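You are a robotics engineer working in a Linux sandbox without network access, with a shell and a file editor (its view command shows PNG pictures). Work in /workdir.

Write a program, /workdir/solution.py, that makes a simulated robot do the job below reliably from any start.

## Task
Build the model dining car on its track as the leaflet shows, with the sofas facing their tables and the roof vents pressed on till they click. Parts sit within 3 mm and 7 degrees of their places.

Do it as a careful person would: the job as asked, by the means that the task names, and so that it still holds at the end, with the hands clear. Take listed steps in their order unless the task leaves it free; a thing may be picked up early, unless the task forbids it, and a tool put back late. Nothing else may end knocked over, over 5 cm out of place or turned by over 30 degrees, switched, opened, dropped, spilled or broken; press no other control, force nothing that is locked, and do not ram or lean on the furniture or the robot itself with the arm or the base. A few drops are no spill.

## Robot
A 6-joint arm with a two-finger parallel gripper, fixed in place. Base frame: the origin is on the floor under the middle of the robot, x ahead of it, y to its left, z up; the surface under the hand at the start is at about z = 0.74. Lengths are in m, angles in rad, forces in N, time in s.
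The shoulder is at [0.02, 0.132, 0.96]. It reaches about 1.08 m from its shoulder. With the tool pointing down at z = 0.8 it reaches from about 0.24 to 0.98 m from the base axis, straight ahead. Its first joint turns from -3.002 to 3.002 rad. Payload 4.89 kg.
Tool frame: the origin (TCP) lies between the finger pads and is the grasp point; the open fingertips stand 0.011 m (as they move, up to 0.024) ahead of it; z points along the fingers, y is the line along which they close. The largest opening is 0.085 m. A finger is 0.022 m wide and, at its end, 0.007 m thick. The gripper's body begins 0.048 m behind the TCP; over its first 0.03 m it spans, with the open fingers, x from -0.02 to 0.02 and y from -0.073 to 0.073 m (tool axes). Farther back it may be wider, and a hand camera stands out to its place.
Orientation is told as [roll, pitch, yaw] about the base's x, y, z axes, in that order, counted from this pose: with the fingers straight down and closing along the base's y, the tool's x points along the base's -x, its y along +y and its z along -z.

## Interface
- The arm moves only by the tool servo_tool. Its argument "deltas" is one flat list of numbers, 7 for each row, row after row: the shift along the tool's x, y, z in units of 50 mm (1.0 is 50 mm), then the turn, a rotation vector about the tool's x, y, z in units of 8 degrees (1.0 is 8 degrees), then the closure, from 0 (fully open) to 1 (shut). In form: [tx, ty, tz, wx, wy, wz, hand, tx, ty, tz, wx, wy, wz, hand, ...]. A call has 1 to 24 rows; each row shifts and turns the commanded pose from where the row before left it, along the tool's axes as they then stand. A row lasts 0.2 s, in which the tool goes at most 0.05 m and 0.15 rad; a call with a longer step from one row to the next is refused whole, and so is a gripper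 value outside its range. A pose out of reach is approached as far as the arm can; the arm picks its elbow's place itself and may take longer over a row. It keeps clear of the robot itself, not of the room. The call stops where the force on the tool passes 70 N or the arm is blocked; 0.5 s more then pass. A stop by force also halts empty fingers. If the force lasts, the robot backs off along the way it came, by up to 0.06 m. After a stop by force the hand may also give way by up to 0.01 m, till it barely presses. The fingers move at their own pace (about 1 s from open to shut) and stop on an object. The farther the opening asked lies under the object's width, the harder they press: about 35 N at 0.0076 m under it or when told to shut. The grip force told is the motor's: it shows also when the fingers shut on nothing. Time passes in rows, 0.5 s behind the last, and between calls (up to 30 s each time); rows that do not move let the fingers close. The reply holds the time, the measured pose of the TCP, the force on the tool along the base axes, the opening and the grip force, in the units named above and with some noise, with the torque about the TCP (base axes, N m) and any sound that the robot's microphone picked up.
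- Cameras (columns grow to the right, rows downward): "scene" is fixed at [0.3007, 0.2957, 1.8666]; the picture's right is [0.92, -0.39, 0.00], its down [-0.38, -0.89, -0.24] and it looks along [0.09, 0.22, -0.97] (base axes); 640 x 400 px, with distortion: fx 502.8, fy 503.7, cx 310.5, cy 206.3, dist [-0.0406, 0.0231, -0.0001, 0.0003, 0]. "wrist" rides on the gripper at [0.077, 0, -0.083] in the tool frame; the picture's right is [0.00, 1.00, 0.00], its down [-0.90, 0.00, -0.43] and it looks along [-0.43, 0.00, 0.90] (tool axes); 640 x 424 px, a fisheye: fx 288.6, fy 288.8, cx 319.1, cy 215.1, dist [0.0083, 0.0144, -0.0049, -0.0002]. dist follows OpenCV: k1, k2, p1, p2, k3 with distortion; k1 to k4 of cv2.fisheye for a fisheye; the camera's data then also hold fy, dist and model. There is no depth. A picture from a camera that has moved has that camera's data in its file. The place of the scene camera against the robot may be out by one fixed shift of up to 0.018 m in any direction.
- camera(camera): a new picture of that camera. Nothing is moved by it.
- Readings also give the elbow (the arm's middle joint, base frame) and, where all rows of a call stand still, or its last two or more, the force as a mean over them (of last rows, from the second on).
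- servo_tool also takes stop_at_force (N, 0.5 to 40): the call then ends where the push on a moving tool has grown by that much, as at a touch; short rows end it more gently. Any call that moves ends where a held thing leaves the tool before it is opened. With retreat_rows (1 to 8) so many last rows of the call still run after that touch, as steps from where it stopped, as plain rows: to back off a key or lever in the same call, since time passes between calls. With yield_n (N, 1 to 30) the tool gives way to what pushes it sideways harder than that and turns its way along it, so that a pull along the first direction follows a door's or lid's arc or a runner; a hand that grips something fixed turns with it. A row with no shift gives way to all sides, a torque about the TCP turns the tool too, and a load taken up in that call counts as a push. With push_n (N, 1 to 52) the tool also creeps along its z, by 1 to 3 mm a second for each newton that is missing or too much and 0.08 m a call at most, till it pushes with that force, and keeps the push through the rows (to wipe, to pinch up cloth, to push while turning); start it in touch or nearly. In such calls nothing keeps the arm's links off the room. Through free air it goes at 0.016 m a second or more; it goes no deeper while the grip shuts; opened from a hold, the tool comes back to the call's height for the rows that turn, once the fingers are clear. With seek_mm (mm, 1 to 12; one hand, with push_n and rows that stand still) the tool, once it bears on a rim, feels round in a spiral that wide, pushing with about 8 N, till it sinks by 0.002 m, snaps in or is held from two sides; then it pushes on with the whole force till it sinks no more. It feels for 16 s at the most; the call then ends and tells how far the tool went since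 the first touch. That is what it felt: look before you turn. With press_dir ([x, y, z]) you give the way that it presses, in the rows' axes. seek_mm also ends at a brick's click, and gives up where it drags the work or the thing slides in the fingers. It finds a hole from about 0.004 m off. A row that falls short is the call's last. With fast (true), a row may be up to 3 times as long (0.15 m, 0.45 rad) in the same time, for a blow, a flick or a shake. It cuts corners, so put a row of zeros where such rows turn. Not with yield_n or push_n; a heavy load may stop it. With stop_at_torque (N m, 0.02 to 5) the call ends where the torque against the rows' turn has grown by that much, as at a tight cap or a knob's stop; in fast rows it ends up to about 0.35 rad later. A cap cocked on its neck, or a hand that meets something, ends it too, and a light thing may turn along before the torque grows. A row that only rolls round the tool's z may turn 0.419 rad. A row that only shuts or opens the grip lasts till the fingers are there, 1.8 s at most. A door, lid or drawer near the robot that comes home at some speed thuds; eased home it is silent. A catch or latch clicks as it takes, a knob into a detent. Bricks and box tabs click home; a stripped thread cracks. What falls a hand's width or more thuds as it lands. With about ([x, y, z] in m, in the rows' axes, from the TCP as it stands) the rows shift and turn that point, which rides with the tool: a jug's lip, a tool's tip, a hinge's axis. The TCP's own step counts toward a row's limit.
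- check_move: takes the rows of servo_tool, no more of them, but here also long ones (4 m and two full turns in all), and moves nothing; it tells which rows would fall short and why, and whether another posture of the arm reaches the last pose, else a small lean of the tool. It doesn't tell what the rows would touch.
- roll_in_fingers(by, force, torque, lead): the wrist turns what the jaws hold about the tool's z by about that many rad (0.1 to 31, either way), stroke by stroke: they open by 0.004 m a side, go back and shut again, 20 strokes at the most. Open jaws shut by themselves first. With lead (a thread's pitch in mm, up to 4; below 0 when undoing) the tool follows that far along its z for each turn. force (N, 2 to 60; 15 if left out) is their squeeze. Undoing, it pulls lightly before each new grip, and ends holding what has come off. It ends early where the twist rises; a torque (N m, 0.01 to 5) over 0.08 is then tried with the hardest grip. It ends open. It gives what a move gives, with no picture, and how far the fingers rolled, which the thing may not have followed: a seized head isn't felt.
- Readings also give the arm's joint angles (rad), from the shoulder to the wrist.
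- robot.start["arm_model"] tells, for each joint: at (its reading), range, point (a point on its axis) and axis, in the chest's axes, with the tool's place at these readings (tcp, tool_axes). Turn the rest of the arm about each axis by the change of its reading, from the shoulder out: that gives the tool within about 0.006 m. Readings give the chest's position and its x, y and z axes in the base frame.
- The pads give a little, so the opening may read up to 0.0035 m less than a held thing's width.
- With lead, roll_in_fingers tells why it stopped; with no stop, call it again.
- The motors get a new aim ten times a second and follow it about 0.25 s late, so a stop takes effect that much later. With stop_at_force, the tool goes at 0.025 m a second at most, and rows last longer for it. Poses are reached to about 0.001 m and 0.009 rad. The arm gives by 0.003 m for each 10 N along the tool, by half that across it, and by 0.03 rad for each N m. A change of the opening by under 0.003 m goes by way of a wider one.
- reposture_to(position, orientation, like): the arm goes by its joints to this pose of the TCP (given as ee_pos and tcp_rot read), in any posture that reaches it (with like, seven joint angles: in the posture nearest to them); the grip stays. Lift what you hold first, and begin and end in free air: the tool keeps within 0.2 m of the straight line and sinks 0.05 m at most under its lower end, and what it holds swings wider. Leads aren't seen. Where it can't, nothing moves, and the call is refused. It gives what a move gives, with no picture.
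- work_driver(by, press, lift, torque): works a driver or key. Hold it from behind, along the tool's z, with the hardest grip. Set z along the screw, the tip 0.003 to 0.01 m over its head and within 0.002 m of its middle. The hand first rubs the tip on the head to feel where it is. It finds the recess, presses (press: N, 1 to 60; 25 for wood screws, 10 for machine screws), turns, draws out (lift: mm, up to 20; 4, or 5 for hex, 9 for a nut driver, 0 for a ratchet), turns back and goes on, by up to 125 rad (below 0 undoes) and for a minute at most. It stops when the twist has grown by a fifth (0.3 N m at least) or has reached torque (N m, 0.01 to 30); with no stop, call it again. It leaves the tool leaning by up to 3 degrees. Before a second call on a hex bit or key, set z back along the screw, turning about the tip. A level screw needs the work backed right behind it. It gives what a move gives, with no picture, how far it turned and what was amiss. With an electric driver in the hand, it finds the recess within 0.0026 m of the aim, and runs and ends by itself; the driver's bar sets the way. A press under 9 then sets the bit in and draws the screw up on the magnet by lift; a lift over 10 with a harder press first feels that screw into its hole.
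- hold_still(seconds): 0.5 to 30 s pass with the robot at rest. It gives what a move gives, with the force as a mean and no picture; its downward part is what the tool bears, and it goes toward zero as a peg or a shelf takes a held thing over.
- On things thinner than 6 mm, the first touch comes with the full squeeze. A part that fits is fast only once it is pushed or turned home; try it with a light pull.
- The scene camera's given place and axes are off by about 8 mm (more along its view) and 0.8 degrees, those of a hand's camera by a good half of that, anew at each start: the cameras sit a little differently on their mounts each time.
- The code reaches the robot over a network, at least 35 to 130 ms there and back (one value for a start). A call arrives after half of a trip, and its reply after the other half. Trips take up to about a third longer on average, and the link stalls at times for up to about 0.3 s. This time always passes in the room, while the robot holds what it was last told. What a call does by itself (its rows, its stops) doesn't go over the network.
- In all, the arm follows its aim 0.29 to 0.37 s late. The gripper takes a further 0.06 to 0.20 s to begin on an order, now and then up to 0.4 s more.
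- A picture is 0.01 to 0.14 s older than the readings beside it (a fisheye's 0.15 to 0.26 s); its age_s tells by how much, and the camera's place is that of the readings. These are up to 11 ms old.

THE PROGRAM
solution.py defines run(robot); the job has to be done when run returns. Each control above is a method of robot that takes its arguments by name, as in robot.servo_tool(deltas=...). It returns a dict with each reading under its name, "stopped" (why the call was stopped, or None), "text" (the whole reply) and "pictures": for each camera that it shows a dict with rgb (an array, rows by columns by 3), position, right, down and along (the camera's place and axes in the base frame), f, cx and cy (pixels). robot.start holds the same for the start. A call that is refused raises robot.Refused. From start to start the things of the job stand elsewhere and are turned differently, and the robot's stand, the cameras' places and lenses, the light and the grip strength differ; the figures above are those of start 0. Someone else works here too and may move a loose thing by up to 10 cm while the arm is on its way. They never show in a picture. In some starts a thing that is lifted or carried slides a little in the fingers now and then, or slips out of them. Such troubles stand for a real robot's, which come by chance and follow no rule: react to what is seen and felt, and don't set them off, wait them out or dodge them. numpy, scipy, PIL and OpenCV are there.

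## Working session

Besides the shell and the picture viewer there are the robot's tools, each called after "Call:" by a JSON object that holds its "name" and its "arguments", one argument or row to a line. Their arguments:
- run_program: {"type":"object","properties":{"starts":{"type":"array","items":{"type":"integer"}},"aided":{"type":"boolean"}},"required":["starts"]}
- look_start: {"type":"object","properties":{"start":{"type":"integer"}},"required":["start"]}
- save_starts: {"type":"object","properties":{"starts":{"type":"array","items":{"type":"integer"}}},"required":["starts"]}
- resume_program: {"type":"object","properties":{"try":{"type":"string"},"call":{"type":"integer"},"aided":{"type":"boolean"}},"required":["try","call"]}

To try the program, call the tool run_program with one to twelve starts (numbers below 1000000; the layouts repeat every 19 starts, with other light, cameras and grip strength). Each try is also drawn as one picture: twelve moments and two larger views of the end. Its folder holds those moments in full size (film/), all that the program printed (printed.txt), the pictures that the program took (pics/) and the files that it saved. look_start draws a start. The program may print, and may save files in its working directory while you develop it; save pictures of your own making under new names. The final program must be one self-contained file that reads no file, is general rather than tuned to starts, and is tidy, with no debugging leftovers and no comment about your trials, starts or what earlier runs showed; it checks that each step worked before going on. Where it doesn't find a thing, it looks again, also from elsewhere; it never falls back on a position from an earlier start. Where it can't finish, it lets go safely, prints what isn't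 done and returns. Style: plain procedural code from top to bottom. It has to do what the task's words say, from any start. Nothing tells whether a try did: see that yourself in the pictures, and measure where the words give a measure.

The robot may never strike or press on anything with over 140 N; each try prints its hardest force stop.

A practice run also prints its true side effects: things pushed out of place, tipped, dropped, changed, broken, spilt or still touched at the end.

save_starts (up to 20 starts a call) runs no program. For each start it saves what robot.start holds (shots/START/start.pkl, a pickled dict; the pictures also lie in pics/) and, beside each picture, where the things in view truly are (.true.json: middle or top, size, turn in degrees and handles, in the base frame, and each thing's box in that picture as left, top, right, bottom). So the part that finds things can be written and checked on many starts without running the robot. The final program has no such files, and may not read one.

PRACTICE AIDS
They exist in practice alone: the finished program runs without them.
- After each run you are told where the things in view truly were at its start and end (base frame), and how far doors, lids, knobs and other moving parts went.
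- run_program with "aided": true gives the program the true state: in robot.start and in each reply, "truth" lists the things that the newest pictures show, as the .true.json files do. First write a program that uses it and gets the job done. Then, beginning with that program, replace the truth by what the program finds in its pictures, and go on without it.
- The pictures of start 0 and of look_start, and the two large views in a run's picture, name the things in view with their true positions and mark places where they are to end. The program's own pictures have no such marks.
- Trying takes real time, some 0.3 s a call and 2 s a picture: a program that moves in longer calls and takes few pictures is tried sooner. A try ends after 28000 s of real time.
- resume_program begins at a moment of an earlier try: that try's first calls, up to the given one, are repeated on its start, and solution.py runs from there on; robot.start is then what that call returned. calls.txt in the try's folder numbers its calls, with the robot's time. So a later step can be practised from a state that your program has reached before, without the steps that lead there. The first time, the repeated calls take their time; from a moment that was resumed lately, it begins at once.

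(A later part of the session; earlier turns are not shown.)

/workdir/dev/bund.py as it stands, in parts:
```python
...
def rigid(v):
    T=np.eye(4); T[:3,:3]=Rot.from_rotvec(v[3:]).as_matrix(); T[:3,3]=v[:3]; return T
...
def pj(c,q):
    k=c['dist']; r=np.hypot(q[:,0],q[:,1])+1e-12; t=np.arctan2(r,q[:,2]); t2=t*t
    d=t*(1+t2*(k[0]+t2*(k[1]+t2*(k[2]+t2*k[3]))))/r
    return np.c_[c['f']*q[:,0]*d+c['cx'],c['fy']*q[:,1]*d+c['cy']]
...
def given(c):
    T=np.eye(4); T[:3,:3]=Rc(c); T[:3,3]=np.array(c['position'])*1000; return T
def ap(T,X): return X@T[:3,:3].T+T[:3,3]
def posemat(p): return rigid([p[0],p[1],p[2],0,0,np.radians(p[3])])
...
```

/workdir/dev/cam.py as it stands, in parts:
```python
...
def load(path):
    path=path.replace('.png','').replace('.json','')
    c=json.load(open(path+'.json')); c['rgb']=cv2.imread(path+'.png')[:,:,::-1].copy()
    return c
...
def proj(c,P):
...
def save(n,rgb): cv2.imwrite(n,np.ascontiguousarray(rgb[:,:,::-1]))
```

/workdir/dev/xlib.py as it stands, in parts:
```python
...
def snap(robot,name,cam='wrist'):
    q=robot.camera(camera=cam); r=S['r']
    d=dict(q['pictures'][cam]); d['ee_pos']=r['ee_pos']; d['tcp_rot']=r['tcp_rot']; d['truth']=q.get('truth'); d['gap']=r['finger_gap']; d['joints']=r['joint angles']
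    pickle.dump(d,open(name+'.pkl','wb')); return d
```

View /tmp/a.png

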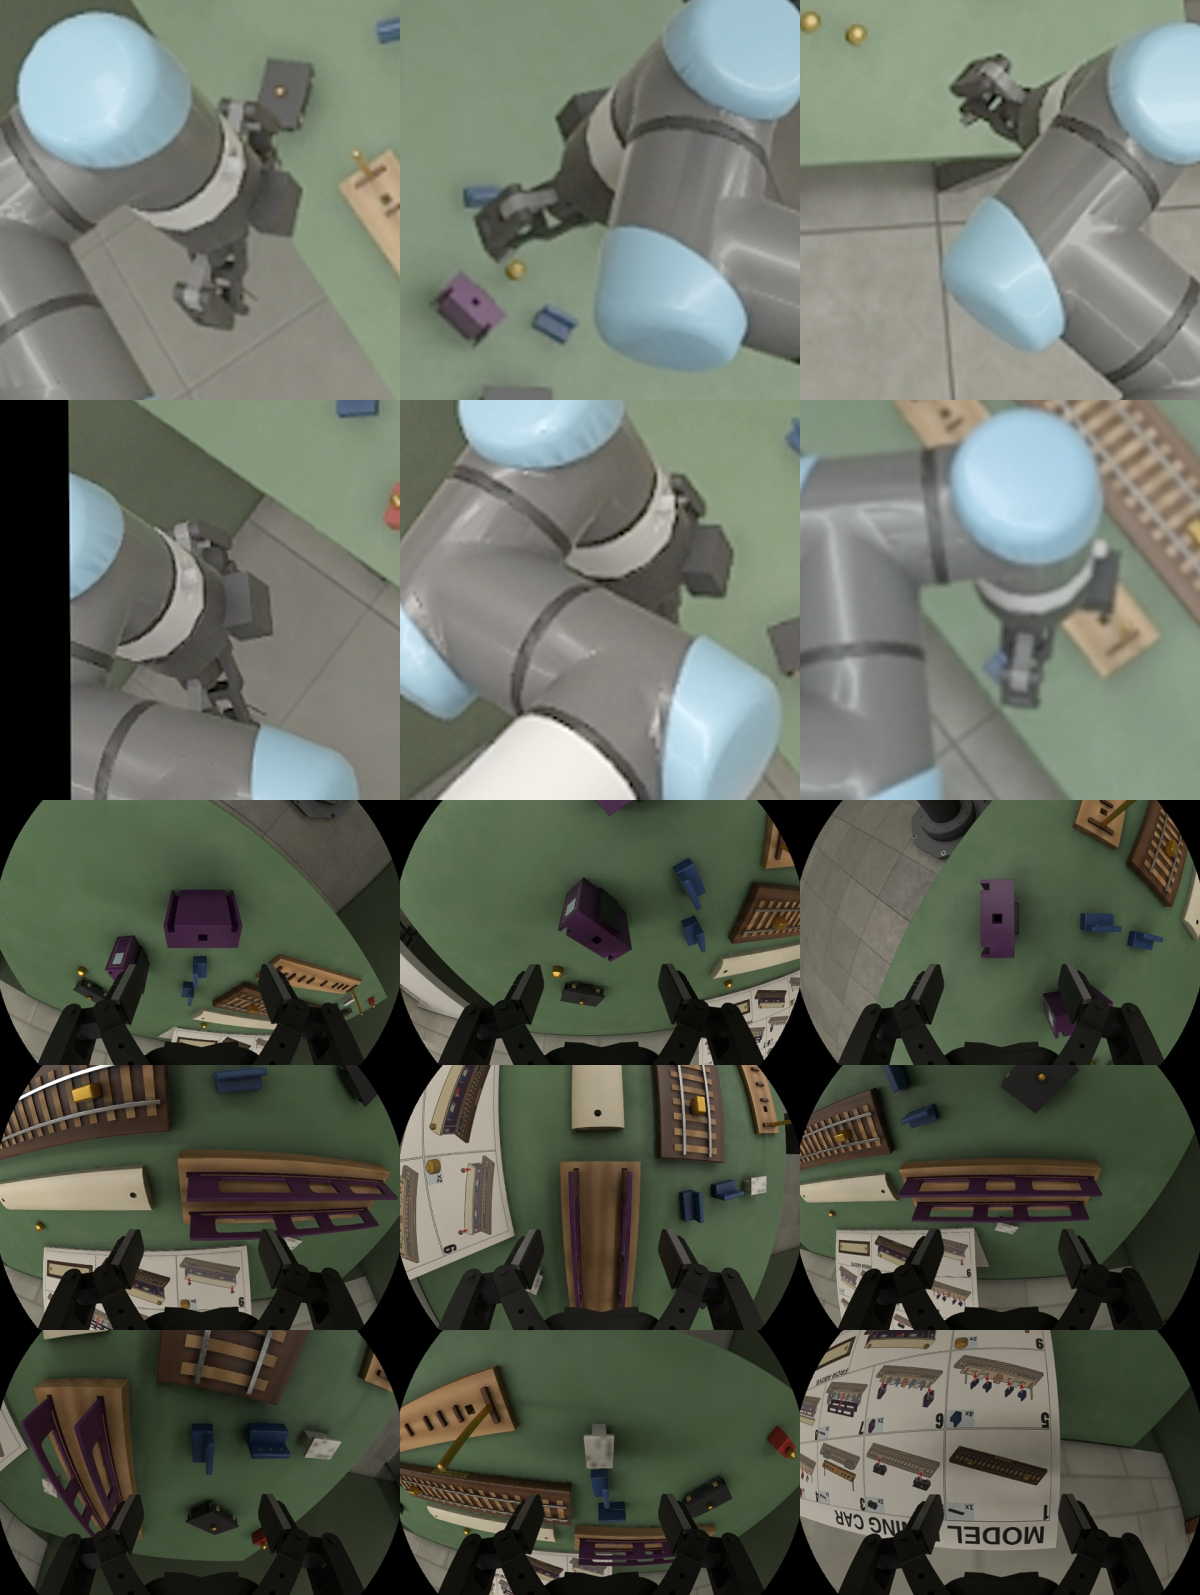

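```bash
cd /workdir/dev; cat > /tmp/m.py <<'E'
import sys; sys.path.insert(0,'/workdir/dev')
from bund import *
P,_=pickle.load(open('P2.pkl','rb'))
print({k:round(v,2) for k,v in P.items()})
F=rigid([P['cx'],P['cy'],P['cz'],P['rx']/1e3,P['ry']/1e3,P['rz']/1e3])
def L(n): return pickle.load(open(glob.glob(f'/workdir/runs/00[45]_start0/{n}.pkl')[0],'rb'))
def face(name,y,res=.25):
    c=L(name); T=np.linalg.inv(given(c)@F)@posemat([P['rack_x'],P['rack_y'],P['z0'],P['rack_a']])
    X,Z=np.meshgrid(np.arange(-150,150,res),np.arange(66,-4,-res)); uv=pj(c,ap(T,np.c_[X.ravel(),y+0*X.ravel(),Z.ravel()])).reshape(*X.shape,2).astype(np.float32)
    im=cv2.remap((255*(c['rgb']/255.)**.55).astype(np.uint8),uv[...,0],uv[...,1],cv2.INTER_CUBIC)
    for x in range(-140,141,10): cv2.line(im,(int((x+150)/res),0),(int((x+150)/res),10),(255,255,0)); cv2.putText(im,str(x),(int((x+150)/res)-12,24),0,.35,(255,255,0))
    for z in range(6,57,10): cv2.line(im,(0,int((66-z)/res)),(40,int((66-z)/res)),(255,255,0)); cv2.putText(im,str(z-6),(42,int((66-z)/res)),0,.4,(255,255,0))
    return im
save('/tmp/a.png',np.vstack([face('wallB0',-27),face('wallM0',-27),face('wallB1',-27),face('wallB0',23)]))
E
python /tmp/m.py
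```

```text
{'co_l': np.float64(21.65), 'co_w': np.float64(35.68), 'co_h': np.float64(23.54), 'co_b': np.float64(0.53), 'co_r': np.float64(5.86), 'co_h1': np.float64(34.81), 'co_r2': np.float64(2.34), 'co_h2': np.float64(38.33), 'ta_l': np.float64(23.61), 'ta_w': np.float64(35.6), 'ta_h0': np.float64(19.31), 'ta_h': np.float64(21.06), 'ta_b': np.float64(0.71), 'ta_l2': np.float64(11.73), 'ta_w2': np.float64(33.63), 'so_l': np.float64(17.95), 'so_w': np.float64(35.87), 'so_h0': np.float64(12.67), 'so_b': np.float64(0.68), 'so_x0': np.float64(-8.28), 'so_x1': np.float64(-4.53), 'so_w2': np.float64(35.44), 'so_h': np.float64(29.35), 'so_b2': np.float64(0.96), 'en_l': np.float64(24.8), 'en_w': np.float64(57.81), 'en_h': np.float64(49.62), 'en_xs': np.float64(5.69), 'en_y0': np.float64(20.95), 'en_y1': np.float64(26.11), 'en_hole': np.float64(6.97), 'en_gx': np.float64(16.49), 'en_gw': np.float64(24.38), 'en_g0': np.float64(2.22), 'en_g1': np.float64(43.96), 'en_hx': np.float64(-0.02), 'bo_l': np.float64(65.76), 'bo_w': np.float64(45.92), 'bo_h0': np.float64(19.42), 'bo_h': np.float64(21.56), 'bo_b': np.float64(0.15), 'bo_r': np.float64(3.9), 'bo_h1': np.float64(28.4), 'bo_r2': np.float64(2.18), 'bo_h2': np.float64(30.08), 'bo_l2': np.float64(65.57), 'bo_w2': np.float64(28.62), 'bo_z2': np.float64(4.23), 'bo_l3': np.float64(59.39), 'bo_z3': np.float64(7.95), 'bo_y3': np.float64(21.55), 'cx': np.float64(0.12), 'cy': np.float64(0.29), 'cz': np.float64(-6.45), 'rx': np.float64(-2.4), 'ry': np.float64(-6.37), 'rz': np.float64(3.44), 'z0': np.float64(740.58), 'df': 0, 'du': 0, 'dv': 0, 'counter_x': np.float64(64.87), 'counter_y': np.float64(660.06), 'counter_a': np.float64(31.3), 'table_x': np.float64(251.31), 'table_y': np.float64(534.12), 'table_a': np.float64(142.48), 'sofa_x':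 np.float64(309.23), 'sofa_y': np.float64(634.27), 'sofa_a': np.float64(-124.05), 'sofb_x': np.float64(286.36), 'sofb_y': np.float64(580.4), 'sofb_a': np.float64(147.11), 'sofc_x': np.float64(622.37), 'sofc_y': np.float64(254.7), 'sofc_a': np.float64(-10.94), 'sofd_x': np.float64(657.58), 'sofd_y': np.float64(316.95), 'sofd_a': np.float64(158.6), 'end_x': np.float64(598.07), 'end_y': np.float64(152.53), 'end_a': np.float64(-101.78), 'enb_x': np.float64(702.67), 'enb_y': np.float64(210.48), 'enb_a': np.float64(-4.86), 'bogie_x': np.float64(188.62), 'bogie_y': np.float64(695.31), 'bogie_a': np.float64(7.16), 'bogib_x': np.float64(856.51), 'bogib_y': np.float64(302.06), 'bogib_a': np.float64(-70.94), 'fl_l': np.float64(299.65), 'fl_w': np.float64(57.81), 'fl_h': np.float64(9.49), 'fl_x1': np.float64(46.01), 'fl_x2': np.float64(72.05), 'fl_x3': np.float64(98.03), 'fl_rl': np.float64(4.8), 'fl_rw': np.float64(17.69), 'fl_rh': np.float64(5.19), 'fl_rb': np.float64(1.03), 'fl_el': np.float64(5.8), 'fl_ew': np.float64(33.72), 'fl_eh': np.float64(5.35), 'fl_xr': np.float64(137.5), 'fl_r': np.float64(2.89), 'fl_h1': np.float64(81.18), 'fl_r2': np.float64(1.5), 'fl_h2': np.float64(82.9), 'fl_hl': np.float64(9.34), 'fl_hw': np.float64(9.37), 'fl_xh': np.float64(112.04), 'tr_l': np.float64(349.69), 'tr_w': np.float64(89.28), 'tr_h': np.float64(16.64), 'tr_b': np.float64(2.08), 'tr_sl': np.float64(7.77), 'tr_sw': np.float64(57.75), 'tr_sh': np.float64(0.88), 'tr_sp': np.float64(18.0), 'tr_rl': np.float64(339.55), 'tr_rw': np.float64(3.23), 'tr_rh': np.float64(3.99), 'tr_ry': np.float64(17.49), 'tr_bl': np.float64(19.54), 'tr_bw': np.float64(11.8), 'tr_bh': np.float64(15.94), 'tr_bb': np.float64(1.2), 'tr_bx': np.float64(112.14), 'ro_l': np.float64(305.84), 'ro_w': np.float64(57.55), 'ro_h0':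 np.float64(7.88), 'ro_y1': np.float64(22.54), 'ro_h1': np.float64(12.3), 'ro_y2': np.float64(10.42), 'ro_h': np.float64(14.52), 'ro_x': np.float64(137.52), 'ro_r': np.float64(3.9), 've_r': np.float64(8.55), 've_h1': np.float64(10.69), 've_r2': np.float64(3.88), 've_h': np.float64(14.85), 'ra_l': np.float64(279.69), 'ra_w': np.float64(83.93), 'ra_h': np.float64(19.17), 'wa_l': np.float64(261.58), 'wa_w': np.float64(4.08), 'wa_h': np.float64(55.14), 'wa_b': np.float64(0.51), 'wa_y': np.float64(25.02), 'floor_x': np.float64(405.03), 'floor_y': np.float64(365.16), 'floor_a': np.float64(145.67), 'track_x': np.float64(470.66), 'track_y': np.float64(470.54), 'track_a': np.float64(-44.99), 'roof_x': np.float64(559.43), 'roof_y': np.float64(544.72), 'roof_a': np.float64(-43.96), 'vent_x': np.float64(830.49), 'vent_y': np.float64(239.5), 'vent_a': 0, 'venb_x': np.float64(673.42), 'venb_y': np.float64(536.31), 'venb_a': 0, 'rack_x': np.float64(322.12), 'rack_y': np.float64(774.62), 'rack_a': np.float64(-44.97)}
```

View /tmp/a.png

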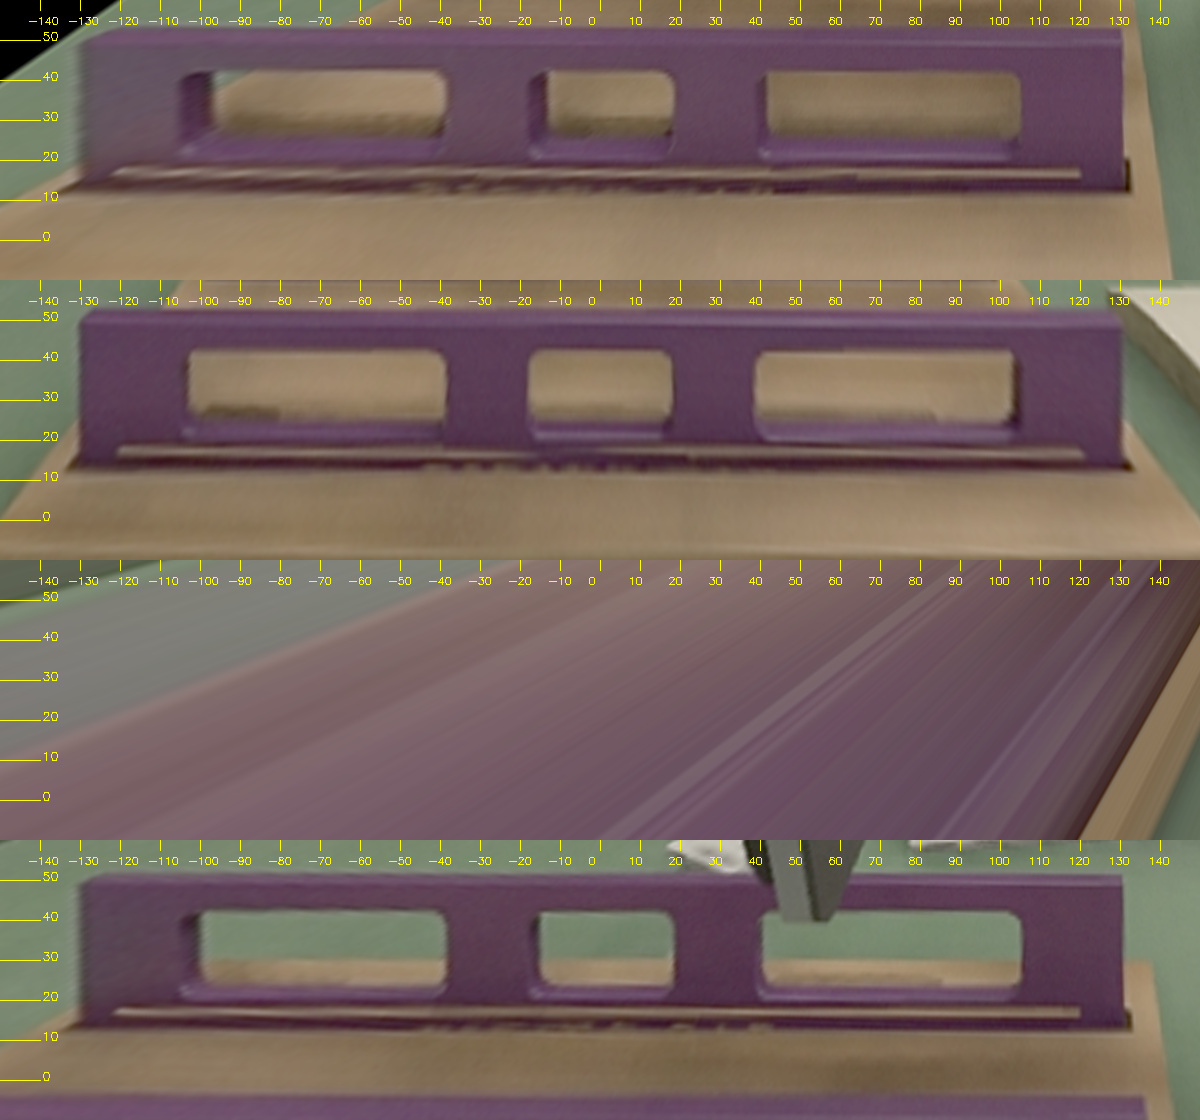

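Call:
{"name": "save_starts", "arguments": {
  "starts": [19,20,21,22,23,24,25,26,27,28,29,30,31,32,33,34,35,36,37,38]
}}

```text
shots/19: start.pkl, pics/000_scene.true.json, pics/000_wrist.true.json
shots/20: start.pkl, pics/000_scene.true.json, pics/000_wrist.true.json
shots/21: start.pkl, pics/000_scene.true.json, pics/000_wrist.true.json
shots/22: start.pkl, pics/000_scene.true.json, pics/000_wrist.true.json
shots/23: start.pkl, pics/000_scene.true.json, pics/000_wrist.true.json
shots/24: start.pkl, pics/000_scene.true.json, pics/000_wrist.true.json
shots/25: start.pkl, pics/000_scene.true.json, pics/000_wrist.true.json
shots/26: start.pkl, pics/000_scene.true.json, pics/000_wrist.true.json
shots/27: start.pkl, pics/000_scene.true.json, pics/000_wrist.true.json
shots/28: start.pkl, pics/000_scene.true.json, pics/000_wrist.true.json
shots/29: start.pkl, pics/000_scene.true.json, pics/000_wrist.true.json
shots/30: start.pkl, pics/000_scene.true.json, pics/000_wrist.true.json
shots/31: start.pkl, pics/000_scene.true.json, pics/000_wrist.true.json
shots/32: start.pkl, pics/000_scene.true.json, pics/000_wrist.true.json
shots/33: start.pkl, pics/000_scene.true.json, pics/000_wrist.true.json
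shots/34: start.pkl, pics/000_scene.true.json, pics/000_wrist.true.json
shots/35: start.pkl, pics/000_scene.true.json, pics/000_wrist.true.json
shots/36: start.pkl, pics/000_scene.true.json, pics/000_wrist.true.json
shots/37: start.pkl, pics/000_scene.true.json, pics/000_wrist.true.json
shots/38: start.pkl, pics/000_scene.true.json, pics/000_wrist.true.json
```

```bash
cd /workdir/dev; cat > /tmp/m.py <<'E'
import sys; sys.path.insert(0,'/workdir/dev')
from cam import *
ims=[]
for s in range(19,39):
    d=pickle.load(open(f'/workdir/shots/{s}/start.pkl','rb'))
    im=d['pictures']['wrist']['rgb'].copy(); cv2.putText(im,str(s),(5,20),0,0.7,(255,255,0),2); ims.append(cv2.resize(im,(400,265),interpolation=cv2.INTER_AREA))
save('/tmp/a.png',np.vstack([np.hstack(ims[i:i+4]) for i in range(0,20,4)]))
E
python /tmp/m.py
```

```text
(no output)
```

View /tmp/a.png

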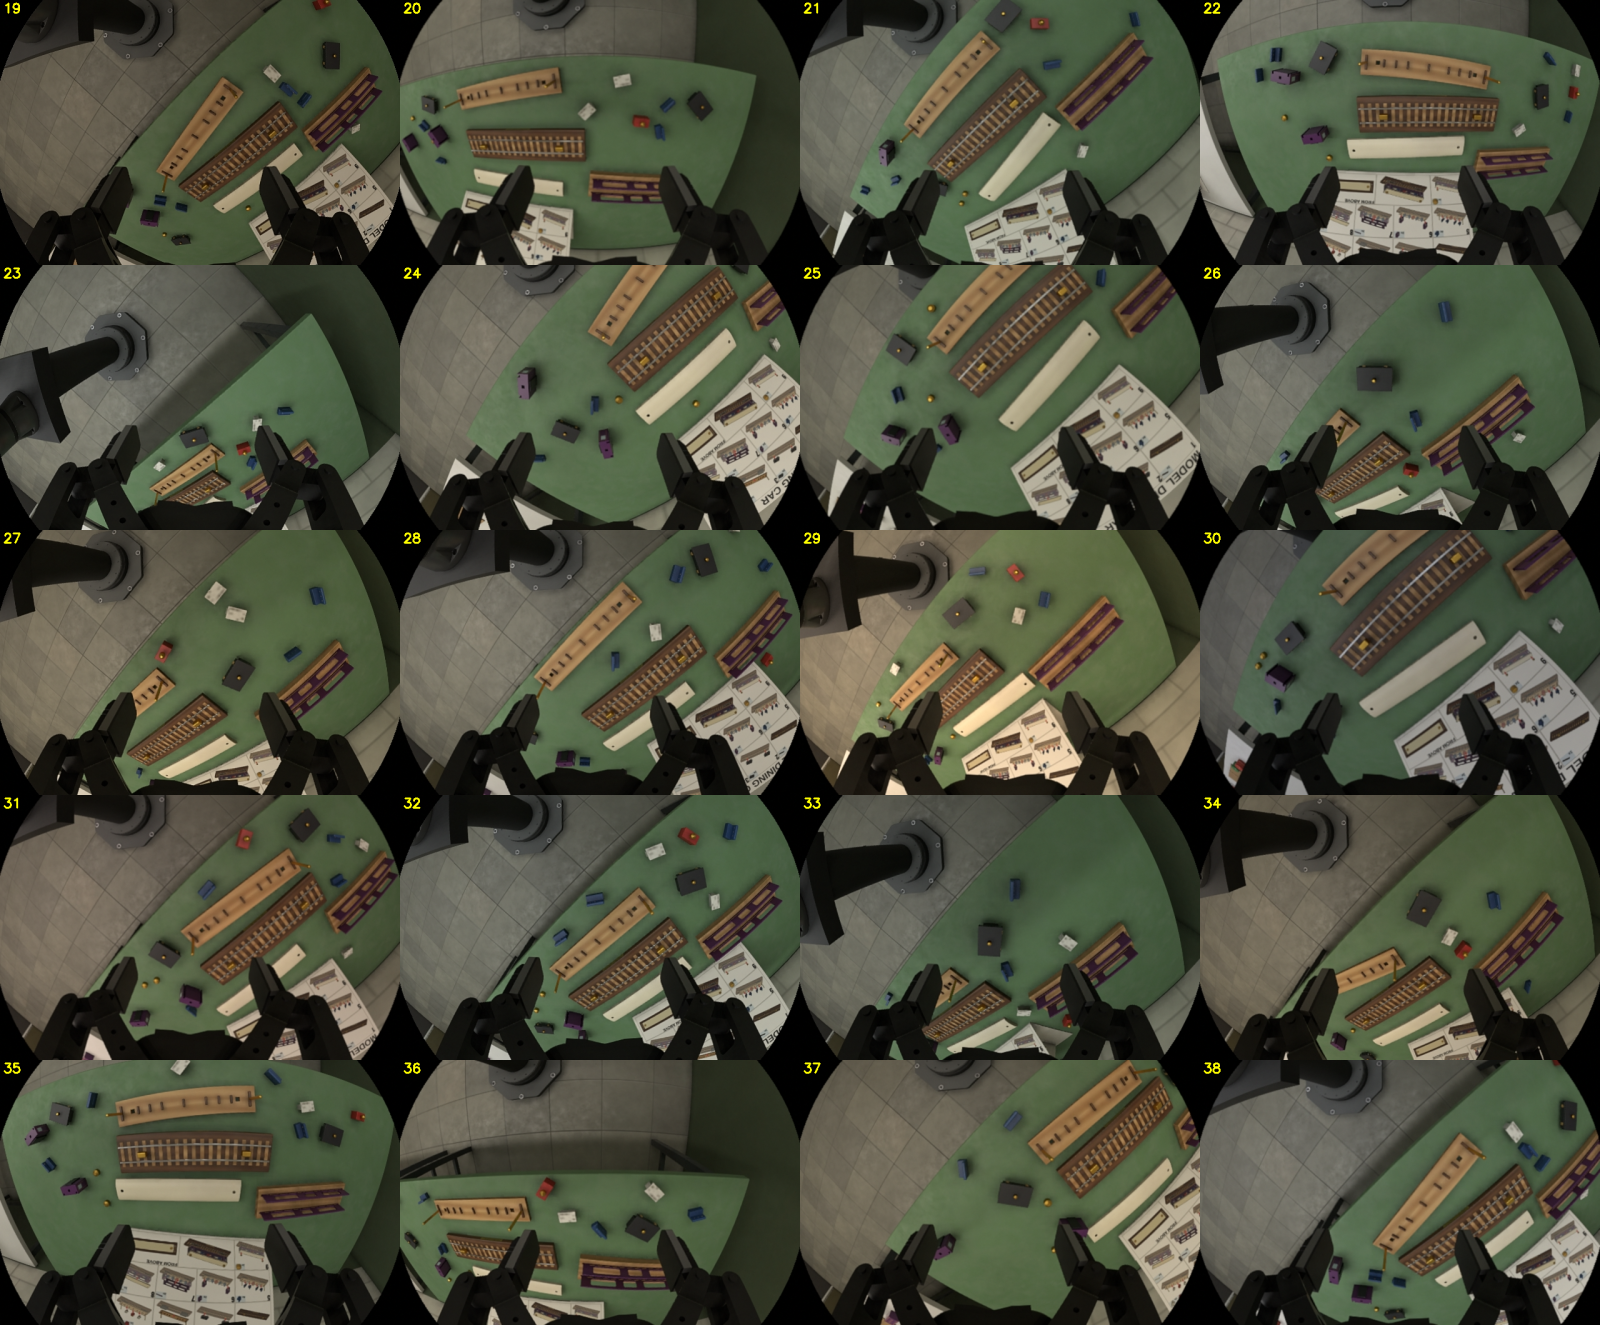

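```bash
cd /workdir/dev; cat > /tmp/m.py <<'E'
import sys; sys.path.insert(0,'/workdir/dev')
from cam import *
import collections
for s in (0,19,38,1,20,3,22,16,35):
    t=json.load(open(f'/workdir/shots/{s}/pics/000_scene.true.json'))['things']
    print(s,[(x['name'],x['centre'],x['yaw']) for x in t if x['name'] in('carriage roof','carriage floor')])
far=[]
st=collections.defaultdict(list)
for s in range(39):
    d=pickle.load(open(f'/workdir/shots/{s}/start.pkl','rb')); c=d['pictures']['wrist']; im=cv2.GaussianBlur(c['rgb'].astype(np.float32),(0,0),0.7)+3
    L=np.log(im); a=L[...,0]-L[...,1]; b=L[...,2]-L[...,1]
    g=(-(a+b)/2>0.22)&(a<-0.1)&(b<-0.1)&(im[...,1]>55); ref=np.median(L[g],axis=0); st['REF'].append([ref[0]-ref[1],ref[2]-ref[1],ref[1]])
    tt=json.load(open(f'/workdir/shots/{s}/pics/000_wrist.true.json'))['things']
    far.append(max(np.hypot(*x['centre'][:2]) for x in tt+json.load(open(f'/workdir/shots/{s}/pics/000_scene.true.json'))['things']))
    for x in tt:
        p=np.array(x['centre']); y=np.radians(x['yaw']); n=x['name']
        if n=='bogie': p+=[0.015*np.cos(y),0.015*np.sin(y),0.005]
        if n=='model counter': p+=[-0.012*np.sin(y),0.012*np.cos(y),0.003]
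        if n=='carriage floor': p+=[-0.02*np.sin(y),0.02*np.cos(y),-0.032]
        if n=='model table': p[2]+=0.009
        if n=='window wall': p+=[0.028*np.cos(y),0.028*np.sin(y),0.015]
        if n=='carriage end': p+=[-0.012*np.sin(y),0.012*np.cos(y),0.024]
        u,v=proj(c,p)[0]
        if 40<u<600 and 10<v<235:
            q=L[int(v+.5),int(u+.5)]-ref; st[n].append([q[0]-q[1],q[2]-q[1],q.mean()])
print(np.round(far,2))
for n,v in st.items(): v=np.array(v); print(n.ljust(16),len(v),np.percentile(v,[5,50,95],axis=0).T.round(2).tolist())
print(np.array(st['REF']).min(0),np.array(st['REF']).max(0))
E
python /tmp/m.py
```

```text
0 [('carriage floor', [0.405, 0.365, 0.781], 146.0), ('carriage roof', [0.559, 0.544, 0.748], -44.0)]
19 [('carriage floor', [0.405, 0.365, 0.781], 146.0), ('carriage roof', [0.559, 0.544, 0.748], -44.0)]
38 [('carriage floor', [0.405, 0.365, 0.781], 146.0), ('carriage roof', [0.559, 0.544, 0.748], -44.0)]
1 [('carriage floor', [0.466, 0.073, 0.781], -85.0), ('carriage roof', [0.754, 0.05, 0.748], -95.0)]
20 [('carriage floor', [0.466, 0.073, 0.781], -85.0), ('carriage roof', [0.754, 0.05, 0.748], -95.0)]
3 [('carriage floor', [0.555, 0.14, 0.781], -96.0), ('carriage roof', [0.759, 0.091, 0.748], -89.0)]
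22 [('carriage floor', [0.555, 0.14, 0.781], -96.0), ('carriage roof', [0.759, 0.091, 0.748], -89.0)]
16 [('carriage floor', [0.46, 0.08, 0.781], -85.0), ('carriage roof', [0.659, 0.057, 0.748], -91.0)]
35 [('carriage floor', [0.459, 0.08, 0.781], -85.0), ('carriage roof', [0.659, 0.057, 0.748], -91.0)]
[0.93 0.88 0.86 0.94 0.94 0.96 0.83 1.   0.98 0.93 0.8  0.88 1.01 0.91 0.89 1.06 0.81 0.9  0.98 0.93 0.88 0.86 0.94 0.94 0.96 0.83 1.   0.98 0.93 0.8  0.88 1.01 0.91 0.89 1.06 0.81 0.9  0.98 0.93]
REF              39 [[-0.24, -0.2, -0.15], [-0.4, -0.35, -0.31], [4.44, 4.6, 4.71]]
bogie            35 [[0.2, 0.23, 0.26], [0.26, 0.3, 0.32], [-0.86, -0.56, -0.14]]
carriage floor   24 [[0.41, 0.46, 0.5], [-0.09, -0.05, -0.01], [0.19, 0.35, 0.44]]
model sofa       63 [[-0.26, -0.1, 0.04], [0.44, 0.66, 0.77], [-0.94, -0.53, -0.09]]
model table      37 [[0.17, 0.23, 0.24], [0.14, 0.24, 0.26], [-0.03, 0.68, 0.78]]
carriage roof    10 [[0.26, 0.27, 0.27], [0.14, 0.15, 0.16], [0.67, 0.7, 0.74]]
carriage end     11 [[0.37, 0.64, 0.74], [0.41, 0.75, 0.84], [-1.05, -0.24, 0.13]]
roof vent        11 [[0.21, 0.43, 0.58], [-0.72, -0.41, 0.34], [-0.39, 0.01, 0.39]]
model counter    15 [[0.1, 0.89, 1.27], [-0.2, 0.16, 0.27], [-0.56, -0.18, 0.09]]
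window wall      25 [[0.16, 0.73, 0.92], [0.01, 0.59, 0.87], [-0.87, -0.63, -0.18]]
[-0.2444 -0.4444  4.3998] [-0.1227 -0.2719  4.7477]
```

```bash
cd /workdir/dev; cat > /tmp/m.py <<'E'
import sys; sys.path.insert(0,'/workdir/dev')
from cam import *
for s,(u,v) in ((33,(430,100)),(29,(480,60)),(19,(420,60)),(26,(330,130)),(30,(250,260))):
    d=pickle.load(open(f'/workdir/shots/{s}/start.pkl','rb')); c=d['pictures']['wrist']; print(s,c['rgb'][v-3:v+3,u-3:u+3].mean((0,1)),c['rgb'][v-3:v+3,u-3:u+3].std((0,1)),c['rgb'].dtype)
print(cv2.imread('/tmp/a.png')[795+62,800+268][::-1])
E
python /tmp/m.py
```

```text
33 [65.0833 83.8889 59.4167] [0.7217 0.6983 0.7217] uint8
29 [ 93.5833 106.6111  67.1111] [0.862  0.8589 1.1493] uint8
19 [64.5833 78.0278 50.1944] [0.8937 0.7988 0.9375] uint8
26 [72.1944 92.2778 65.3333] [0.7753 0.6917 0.9718] uint8
30 [68.4444 86.5833 67.4444] [0.7974 0.7592 0.6849] uint8
[66 84 59]
```

```bash
mkdir -p /workdir/dev/src; cd /workdir/dev/src
cat > a_shapes.py <<'E'
"""Build the model dining car on its track, part by part, as the leaflet shows.

Lengths are in millimetres and poses are 4 x 4 matrices in the base frame. The dict
`cell` holds the robot, its last reading and the things found on the table. Parts are
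found by colour and outline in the hand camera's pictures, then measured by fitting the
edges of their shapes.
"""
import cv2
import numpy as np
from scipy.spatial import ConvexHull
from scipy.spatial.transform import Rotation


# ---------------------------------------------------------------- poses

def rigid(shift=(0, 0, 0), turn=(0, 0, 0)):
    pose = np.eye(4)
    pose[:3, :3] = Rotation.from_rotvec(turn).as_matrix()
    pose[:3, 3] = shift
    return pose


def at(x=0.0, y=0.0, z=0.0, yaw=0.0):
    return rigid((x, y, z), (0, 0, yaw))


def apply(pose, points):
    return np.asarray(points, float) @ pose[:3, :3].T + pose[:3, 3]


def inverse(pose):
    return np.linalg.inv(pose)


def turn_of(pose):
    return Rotation.from_matrix(pose[:3, :3]).as_rotvec()


def heading(vector):
    return np.arctan2(vector[1], vector[0])


def wrap(angle):
    return (angle + np.pi) % (2 * np.pi) - np.pi


def tool_pose(position, yaw, tilt=0.0):
    """The tool with its camera facing along yaw and its fingers tilted that way."""
    return at(*position, yaw) @ rigid(turn=(0, np.pi - tilt, 0))


def yaw_and_tilt(tool):
    return heading(tool[:3, 1]) - np.pi / 2, np.arctan2(tool[2, 0], -tool[2, 2])


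# ---------------------------------------------------------------- shapes

def solid(colour, corners):
    """A convex solid: its corners, faces and edges with the normals on both sides."""
    corners = np.array(corners, float)
    hull = ConvexHull(corners)
    normals = hull.equations[:, :3]
    edges = np.array([(face[k - 1], face[k - 2], i, j)
                      for i, face in enumerate(hull.simplices)
                      for k, j in enumerate(hull.neighbors[i])
                      if j > i and normals[i] @ normals[j] < 0.9999])
    return dict(colour=colour, corners=corners, triangles=corners[hull.simplices],
                planes=np.unique(hull.equations.round(6), axis=0),
                ends=corners[edges[:, :2]], normals=normals[edges[:, 2:]])


def block(colour, length, width, bottom, top, x=0.0, y=0.0, bevel=0.0):
    half = np.array([length, width, top - bottom]) / 2
    signs = np.array([(i, j, k) for i in (-1, 1) for j in (-1, 1) for k in (-1, 1)])
    corners = np.vstack([signs * (half - bevel * (1 - axis)) for axis in np.eye(3)])
    return solid(colour, np.unique(corners, axis=0) + (x, y, (top + bottom) / 2))


def turned(colour, profile, x=0.0):
    angles = np.arange(20) * np.pi / 10
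    return solid(colour, [(x + r * np.cos(a), r * np.sin(a), z) for r, z in profile for a in angles])


def surface_points(solids, spacing):
    points = []
    for a, b, c in np.vstack([part['triangles'] for part in solids]):
        n = int(max(np.linalg.norm(b - a), np.linalg.norm(c - a)) / spacing * 1.5) + 1
        u, v = np.mgrid[:n + 1, :n + 1].reshape(2, -1, 1) / n
        points.append((a + u * (b - a) + v * (c - a))[(u + v)[:, 0] < 1.001])
    points = np.vstack(points)
    return points[np.unique((points // spacing), axis=0, return_index=True)[1]]


def shape(colours, solids):
    """A thing made of solids, standing on z = 0; the first colour is its main one."""
    corners = np.vstack([part['corners'] for part in solids])
    return dict(colours=colours, solids=solids, corners=corners,
                cloud=np.vstack([corners, surface_points(solids, 4)]),
                radius=np.hypot(corners[:, 0], corners[:, 1]).max(), height=corners[:, 2].max())


HIDDEN, GREEN, GREY, WHITE, TAN, BROWN, BLUE, PURPLE, BRASS, RED = range(10)
BOTH = (1, -1)
PIN_X, ROD_X, SLOT_X, SLOT_Y, RACK_Y = 112, 137.5, 5.7, 23.55, 25

SHAPES = dict(
    track=shape((BROWN, TAN, BRASS, GREY, WHITE, RED), [
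        block(BROWN, 350, 89.6, 0, 17.1, bevel=2),
        *(block(TAN, 7.8, 57.8, 16, 18, x=18 * i) for i in range(-9, 10)),
        *(block(WHITE, 339.6, 3.2, 17.5, 21, y=17.5 * s) for s in BOTH),
        *(block(BRASS, 19.6, 11.8, 15, 33, x=PIN_X * s, bevel=1.2) for s in BOTH)]),
    bogie=shape((GREY, BRASS), [
        block(GREY, 65.8, 45.9, 19.8, 22),
        block(GREY, 65.6, 28.6, 4.5, 21),
        *(block(GREY, 59.4, 2, 8.3, 21, y=21.5 * s) for s in BOTH),
        turned(BRASS, [(3.9, 21), (3.9, 28.7), (2.2, 30.4)])]),
    floor=shape((TAN, BROWN, BRASS), [
        block(TAN, 299.7, 57.8, 0, 10),
        *(block(BROWN, 4.8, 17.7, 8, 15.1, x=x, bevel=1) for x in (-98, -72, -46, 0, 46, 72, 98)),
        *(block(BROWN, 5.8, 33.7, 8, 15.2, x=ROD_X * s, bevel=1) for s in BOTH),
        *(block(GREY, 9.4, 9.4, 9, 10.02, x=PIN_X * s) for s in BOTH),
        *(turned(BRASS, [(2.9, 10), (2.9, 81.5), (1.5, 83.2)], x=ROD_X * s) for s in BOTH)]),
    counter=shape((RED, BRASS, BROWN), [
        block(RED, 21.7, 35.7, 0, 24, bevel=0.55),
        turned(BRASS, [(5.9, 23), (5.9, 35.2), (2.4, 38.8)])]),
    table=shape((WHITE, GREY), [
        block(WHITE, 23.7, 35.7, 18.5, 21.2, bevel=0.6),
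        block(WHITE, 11.8, 33.7, 0, 19.5)]),
    sofa=shape((BLUE,), [
        block(BLUE, 18, 35.9, 0, 13.1, bevel=0.7),
        block(BLUE, 4.4, 35.6, 10, 29.5, x=-6.5, bevel=0.9)]),
    end=shape((PURPLE, GREY), [
        block(PURPLE, 18.1, 57.8, 0, 50, x=-3.35),
        block(PURPLE, 24.8, 41.9, 0, 50),
        *(block(PURPLE, 24.8, 2.8, 0, 50, y=27.5 * s) for s in BOTH),
        block(GREY, 7, 7, 49, 50.02),
        block(GREY, 5, 24.4, 2.5, 44.3, x=-14)]),
    wall=shape((PURPLE,), [
        block(PURPLE, 261.7, 4.1, 42.5, 49.8, bevel=0.5),
        block(PURPLE, 261.7, 4.1, 0, 20, bevel=0.5),
        *(block(PURPLE, 25.7, 4.1, 0, 49.8, x=118 * s, bevel=0.5) for s in BOTH),
        *(block(PURPLE, 21, 4.1, 0, 49.8, x=28.5 * s, bevel=0.5) for s in BOTH)]),
    roof=shape((WHITE,), [
        solid(WHITE, [(152.9 * i, y * j, z) for i in BOTH for j in BOTH
                      for y, z in ((28.8, 0), (28.8, 8.2), (22.5, 12.7), (10.4, 15))]),
        *(turned(GREY, [(3.9, 14), (3.9, 15.02)], x=ROD_X * s) for s in BOTH)]),
    vent=shape((BRASS,), [turned(BRASS, [(8.55, 0), (8.55, 11), (3.9, 15.1)])]),
    rack=shape((TAN, BROWN, PURPLE, RED), [block(TAN, 279.7, 83.9, 0, 19.6)]),
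    leaflet=shape((WHITE,), [
        solid(WHITE, [(210 * i, y + dy, z) for i in BOTH for dy in (0, 4) for y, z in ((0, 0), (148, 257))]),
        block(WHITE, 420, 150, 0, 4, y=75)]),
)


def finger_reach(gap):
    """How far the fingertips stand ahead of the TCP at this opening."""
    return np.sqrt(57.15 ** 2 - (gap / 2 - 5.5) ** 2) - 32.85


def hand_solids(gap):
    """Fingers, links, body, camera and wrist in the tool frame."""
    inner, tip = gap / 2, finger_reach(gap)
    pad = [(11, inner, tip), (11, inner + 7.5, tip), (11, inner, tip - 38), (11, inner + 10, tip - 38)]
    knuckle = [(11, inner + 8, tip - 16), (14, inner + 1, tip - 38), (14, inner + 31, tip - 46),
               (14, inner + 31, tip - 56), (14, inner + 1, tip - 56)]
    links = [(20, inner + 2, tip - 39), (20, inner + 14, tip - 39), (14, inner + 31, tip - 50),
             (14, 64 + inner / 6, -60), (14, 64 + inner / 6, -90), (20, 5, -90), (20, 5, -70)]
    return [*(solid(GREY, [(x * i, y * s, z) for x, y, z in outline for i in BOTH])
              for outline in (pad, knuckle, links) for s in BOTH),
            block(GREY, 76, 90, -150, -63), block(GREY, 60, 50, -125, -74, x=68),
            block(GREY, 100, 100, -300, -150)]


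def cast(solids, eye, rays):
    """For each ray, the first hit as a multiple of its length, with the colour and normal there."""
    depth, colour, normal = np.full(len(rays), np.inf), np.full(len(rays), HIDDEN), np.zeros_like(rays)
    for part in solids:
        planes = part['planes']
        slope = rays @ planes[:, :3].T
        crossing = -(planes[:, :3] @ eye + planes[:, 3]) / np.where(slope == 0, 1e-12, slope)
        entering = np.where(slope < 0, crossing, -np.inf)
        enter, leave = entering.max(1), np.where(slope < 0, np.inf, crossing).min(1)
        hit = (enter > 0) & (enter < leave) & (enter < depth)
        depth[hit], colour[hit], normal[hit] = enter[hit], part['colour'], planes[entering[hit].argmax(1), :3]
    return depth, colour, normal


E
cat > /tmp/m.py <<'E'
import sys,time; sys.path.insert(0,'/workdir/dev')
t=time.time(); exec(open('/workdir/dev/src/a_shapes.py').read()); print(time.time()-t,{k:len(v['cloud']) for k,v in SHAPES.items()})
import pickle,bund,cam
F=bund.rigid([.12,.29,-6.45,-2.4e-3,-6.37e-3,3.44e-3])
ims=[]
for k in (0,2,4,6):
    c=pickle.load(open(f'/workdir/runs/008_start0/fing{k}.pkl','rb'))
    tool=np.eye(4); tool[:3,:3]=Rotation.from_euler('xyz',c['tcp_rot']).as_matrix()@np.diag([-1,1,-1]); tool[:3,3]=np.array(c['ee_pos'])*1000
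    M=inverse(bund.given(c)@F)@tool
    im=cv2.resize((255*(c['rgb']/255.)**.45).astype(np.uint8),None,fx=2,fy=2,interpolation=cv2.INTER_CUBIC)
    for s,col in zip(hand_solids(c['gap']*1000)[:7],[(255,0,0)]*2+[(255,255,0)]*2+[(0,255,255)]*2+[(255,0,255)]):
        for a,b in s['ends']:
            uv=bund.pj(c,apply(M,np.linspace(a,b,12))); cv2.polylines(im,[((uv*2+.5)*16).astype(np.int32)],False,col,1,cv2.LINE_AA,4)
    ims.append(im[440:,:900])
cam.save('/tmp/a.png',np.vstack([np.hstack(ims[:2]),np.hstack(ims[2:])]))
print(tool,yaw_and_tilt(tool),tool_pose((0,0,0),0.3,0.2),yaw_and_tilt(tool_pose((0,0,0),0.3,0.2)))
E
python /tmp/m.py
```

```text
3.745333433151245 {'track': 5877, 'bogie': 836, 'floor': 3370, 'counter': 391, 'table': 272, 'sofa': 312, 'end': 1369, 'wall': 1558, 'roof': 3009, 'vent': 152, 'rack': 3696, 'leaflet': 24284}
[[ -1.      0.      0.002 800.4  ]
 [  0.      1.      0.     19.5  ]
 [ -0.002   0.     -1.    800.6  ]
 [  0.      0.      0.      1.   ]] (np.float64(0.0), np.float64(-0.0019999999999999996)) [[-0.9363 -0.2955  0.1898  0.    ]
 [-0.2896  0.9553  0.0587  0.    ]
 [-0.1987  0.     -0.9801  0.    ]
 [ 0.      0.      0.      1.    ]] (np.float64(0.30000000000000004), np.float64(-0.20000000000000026))
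```

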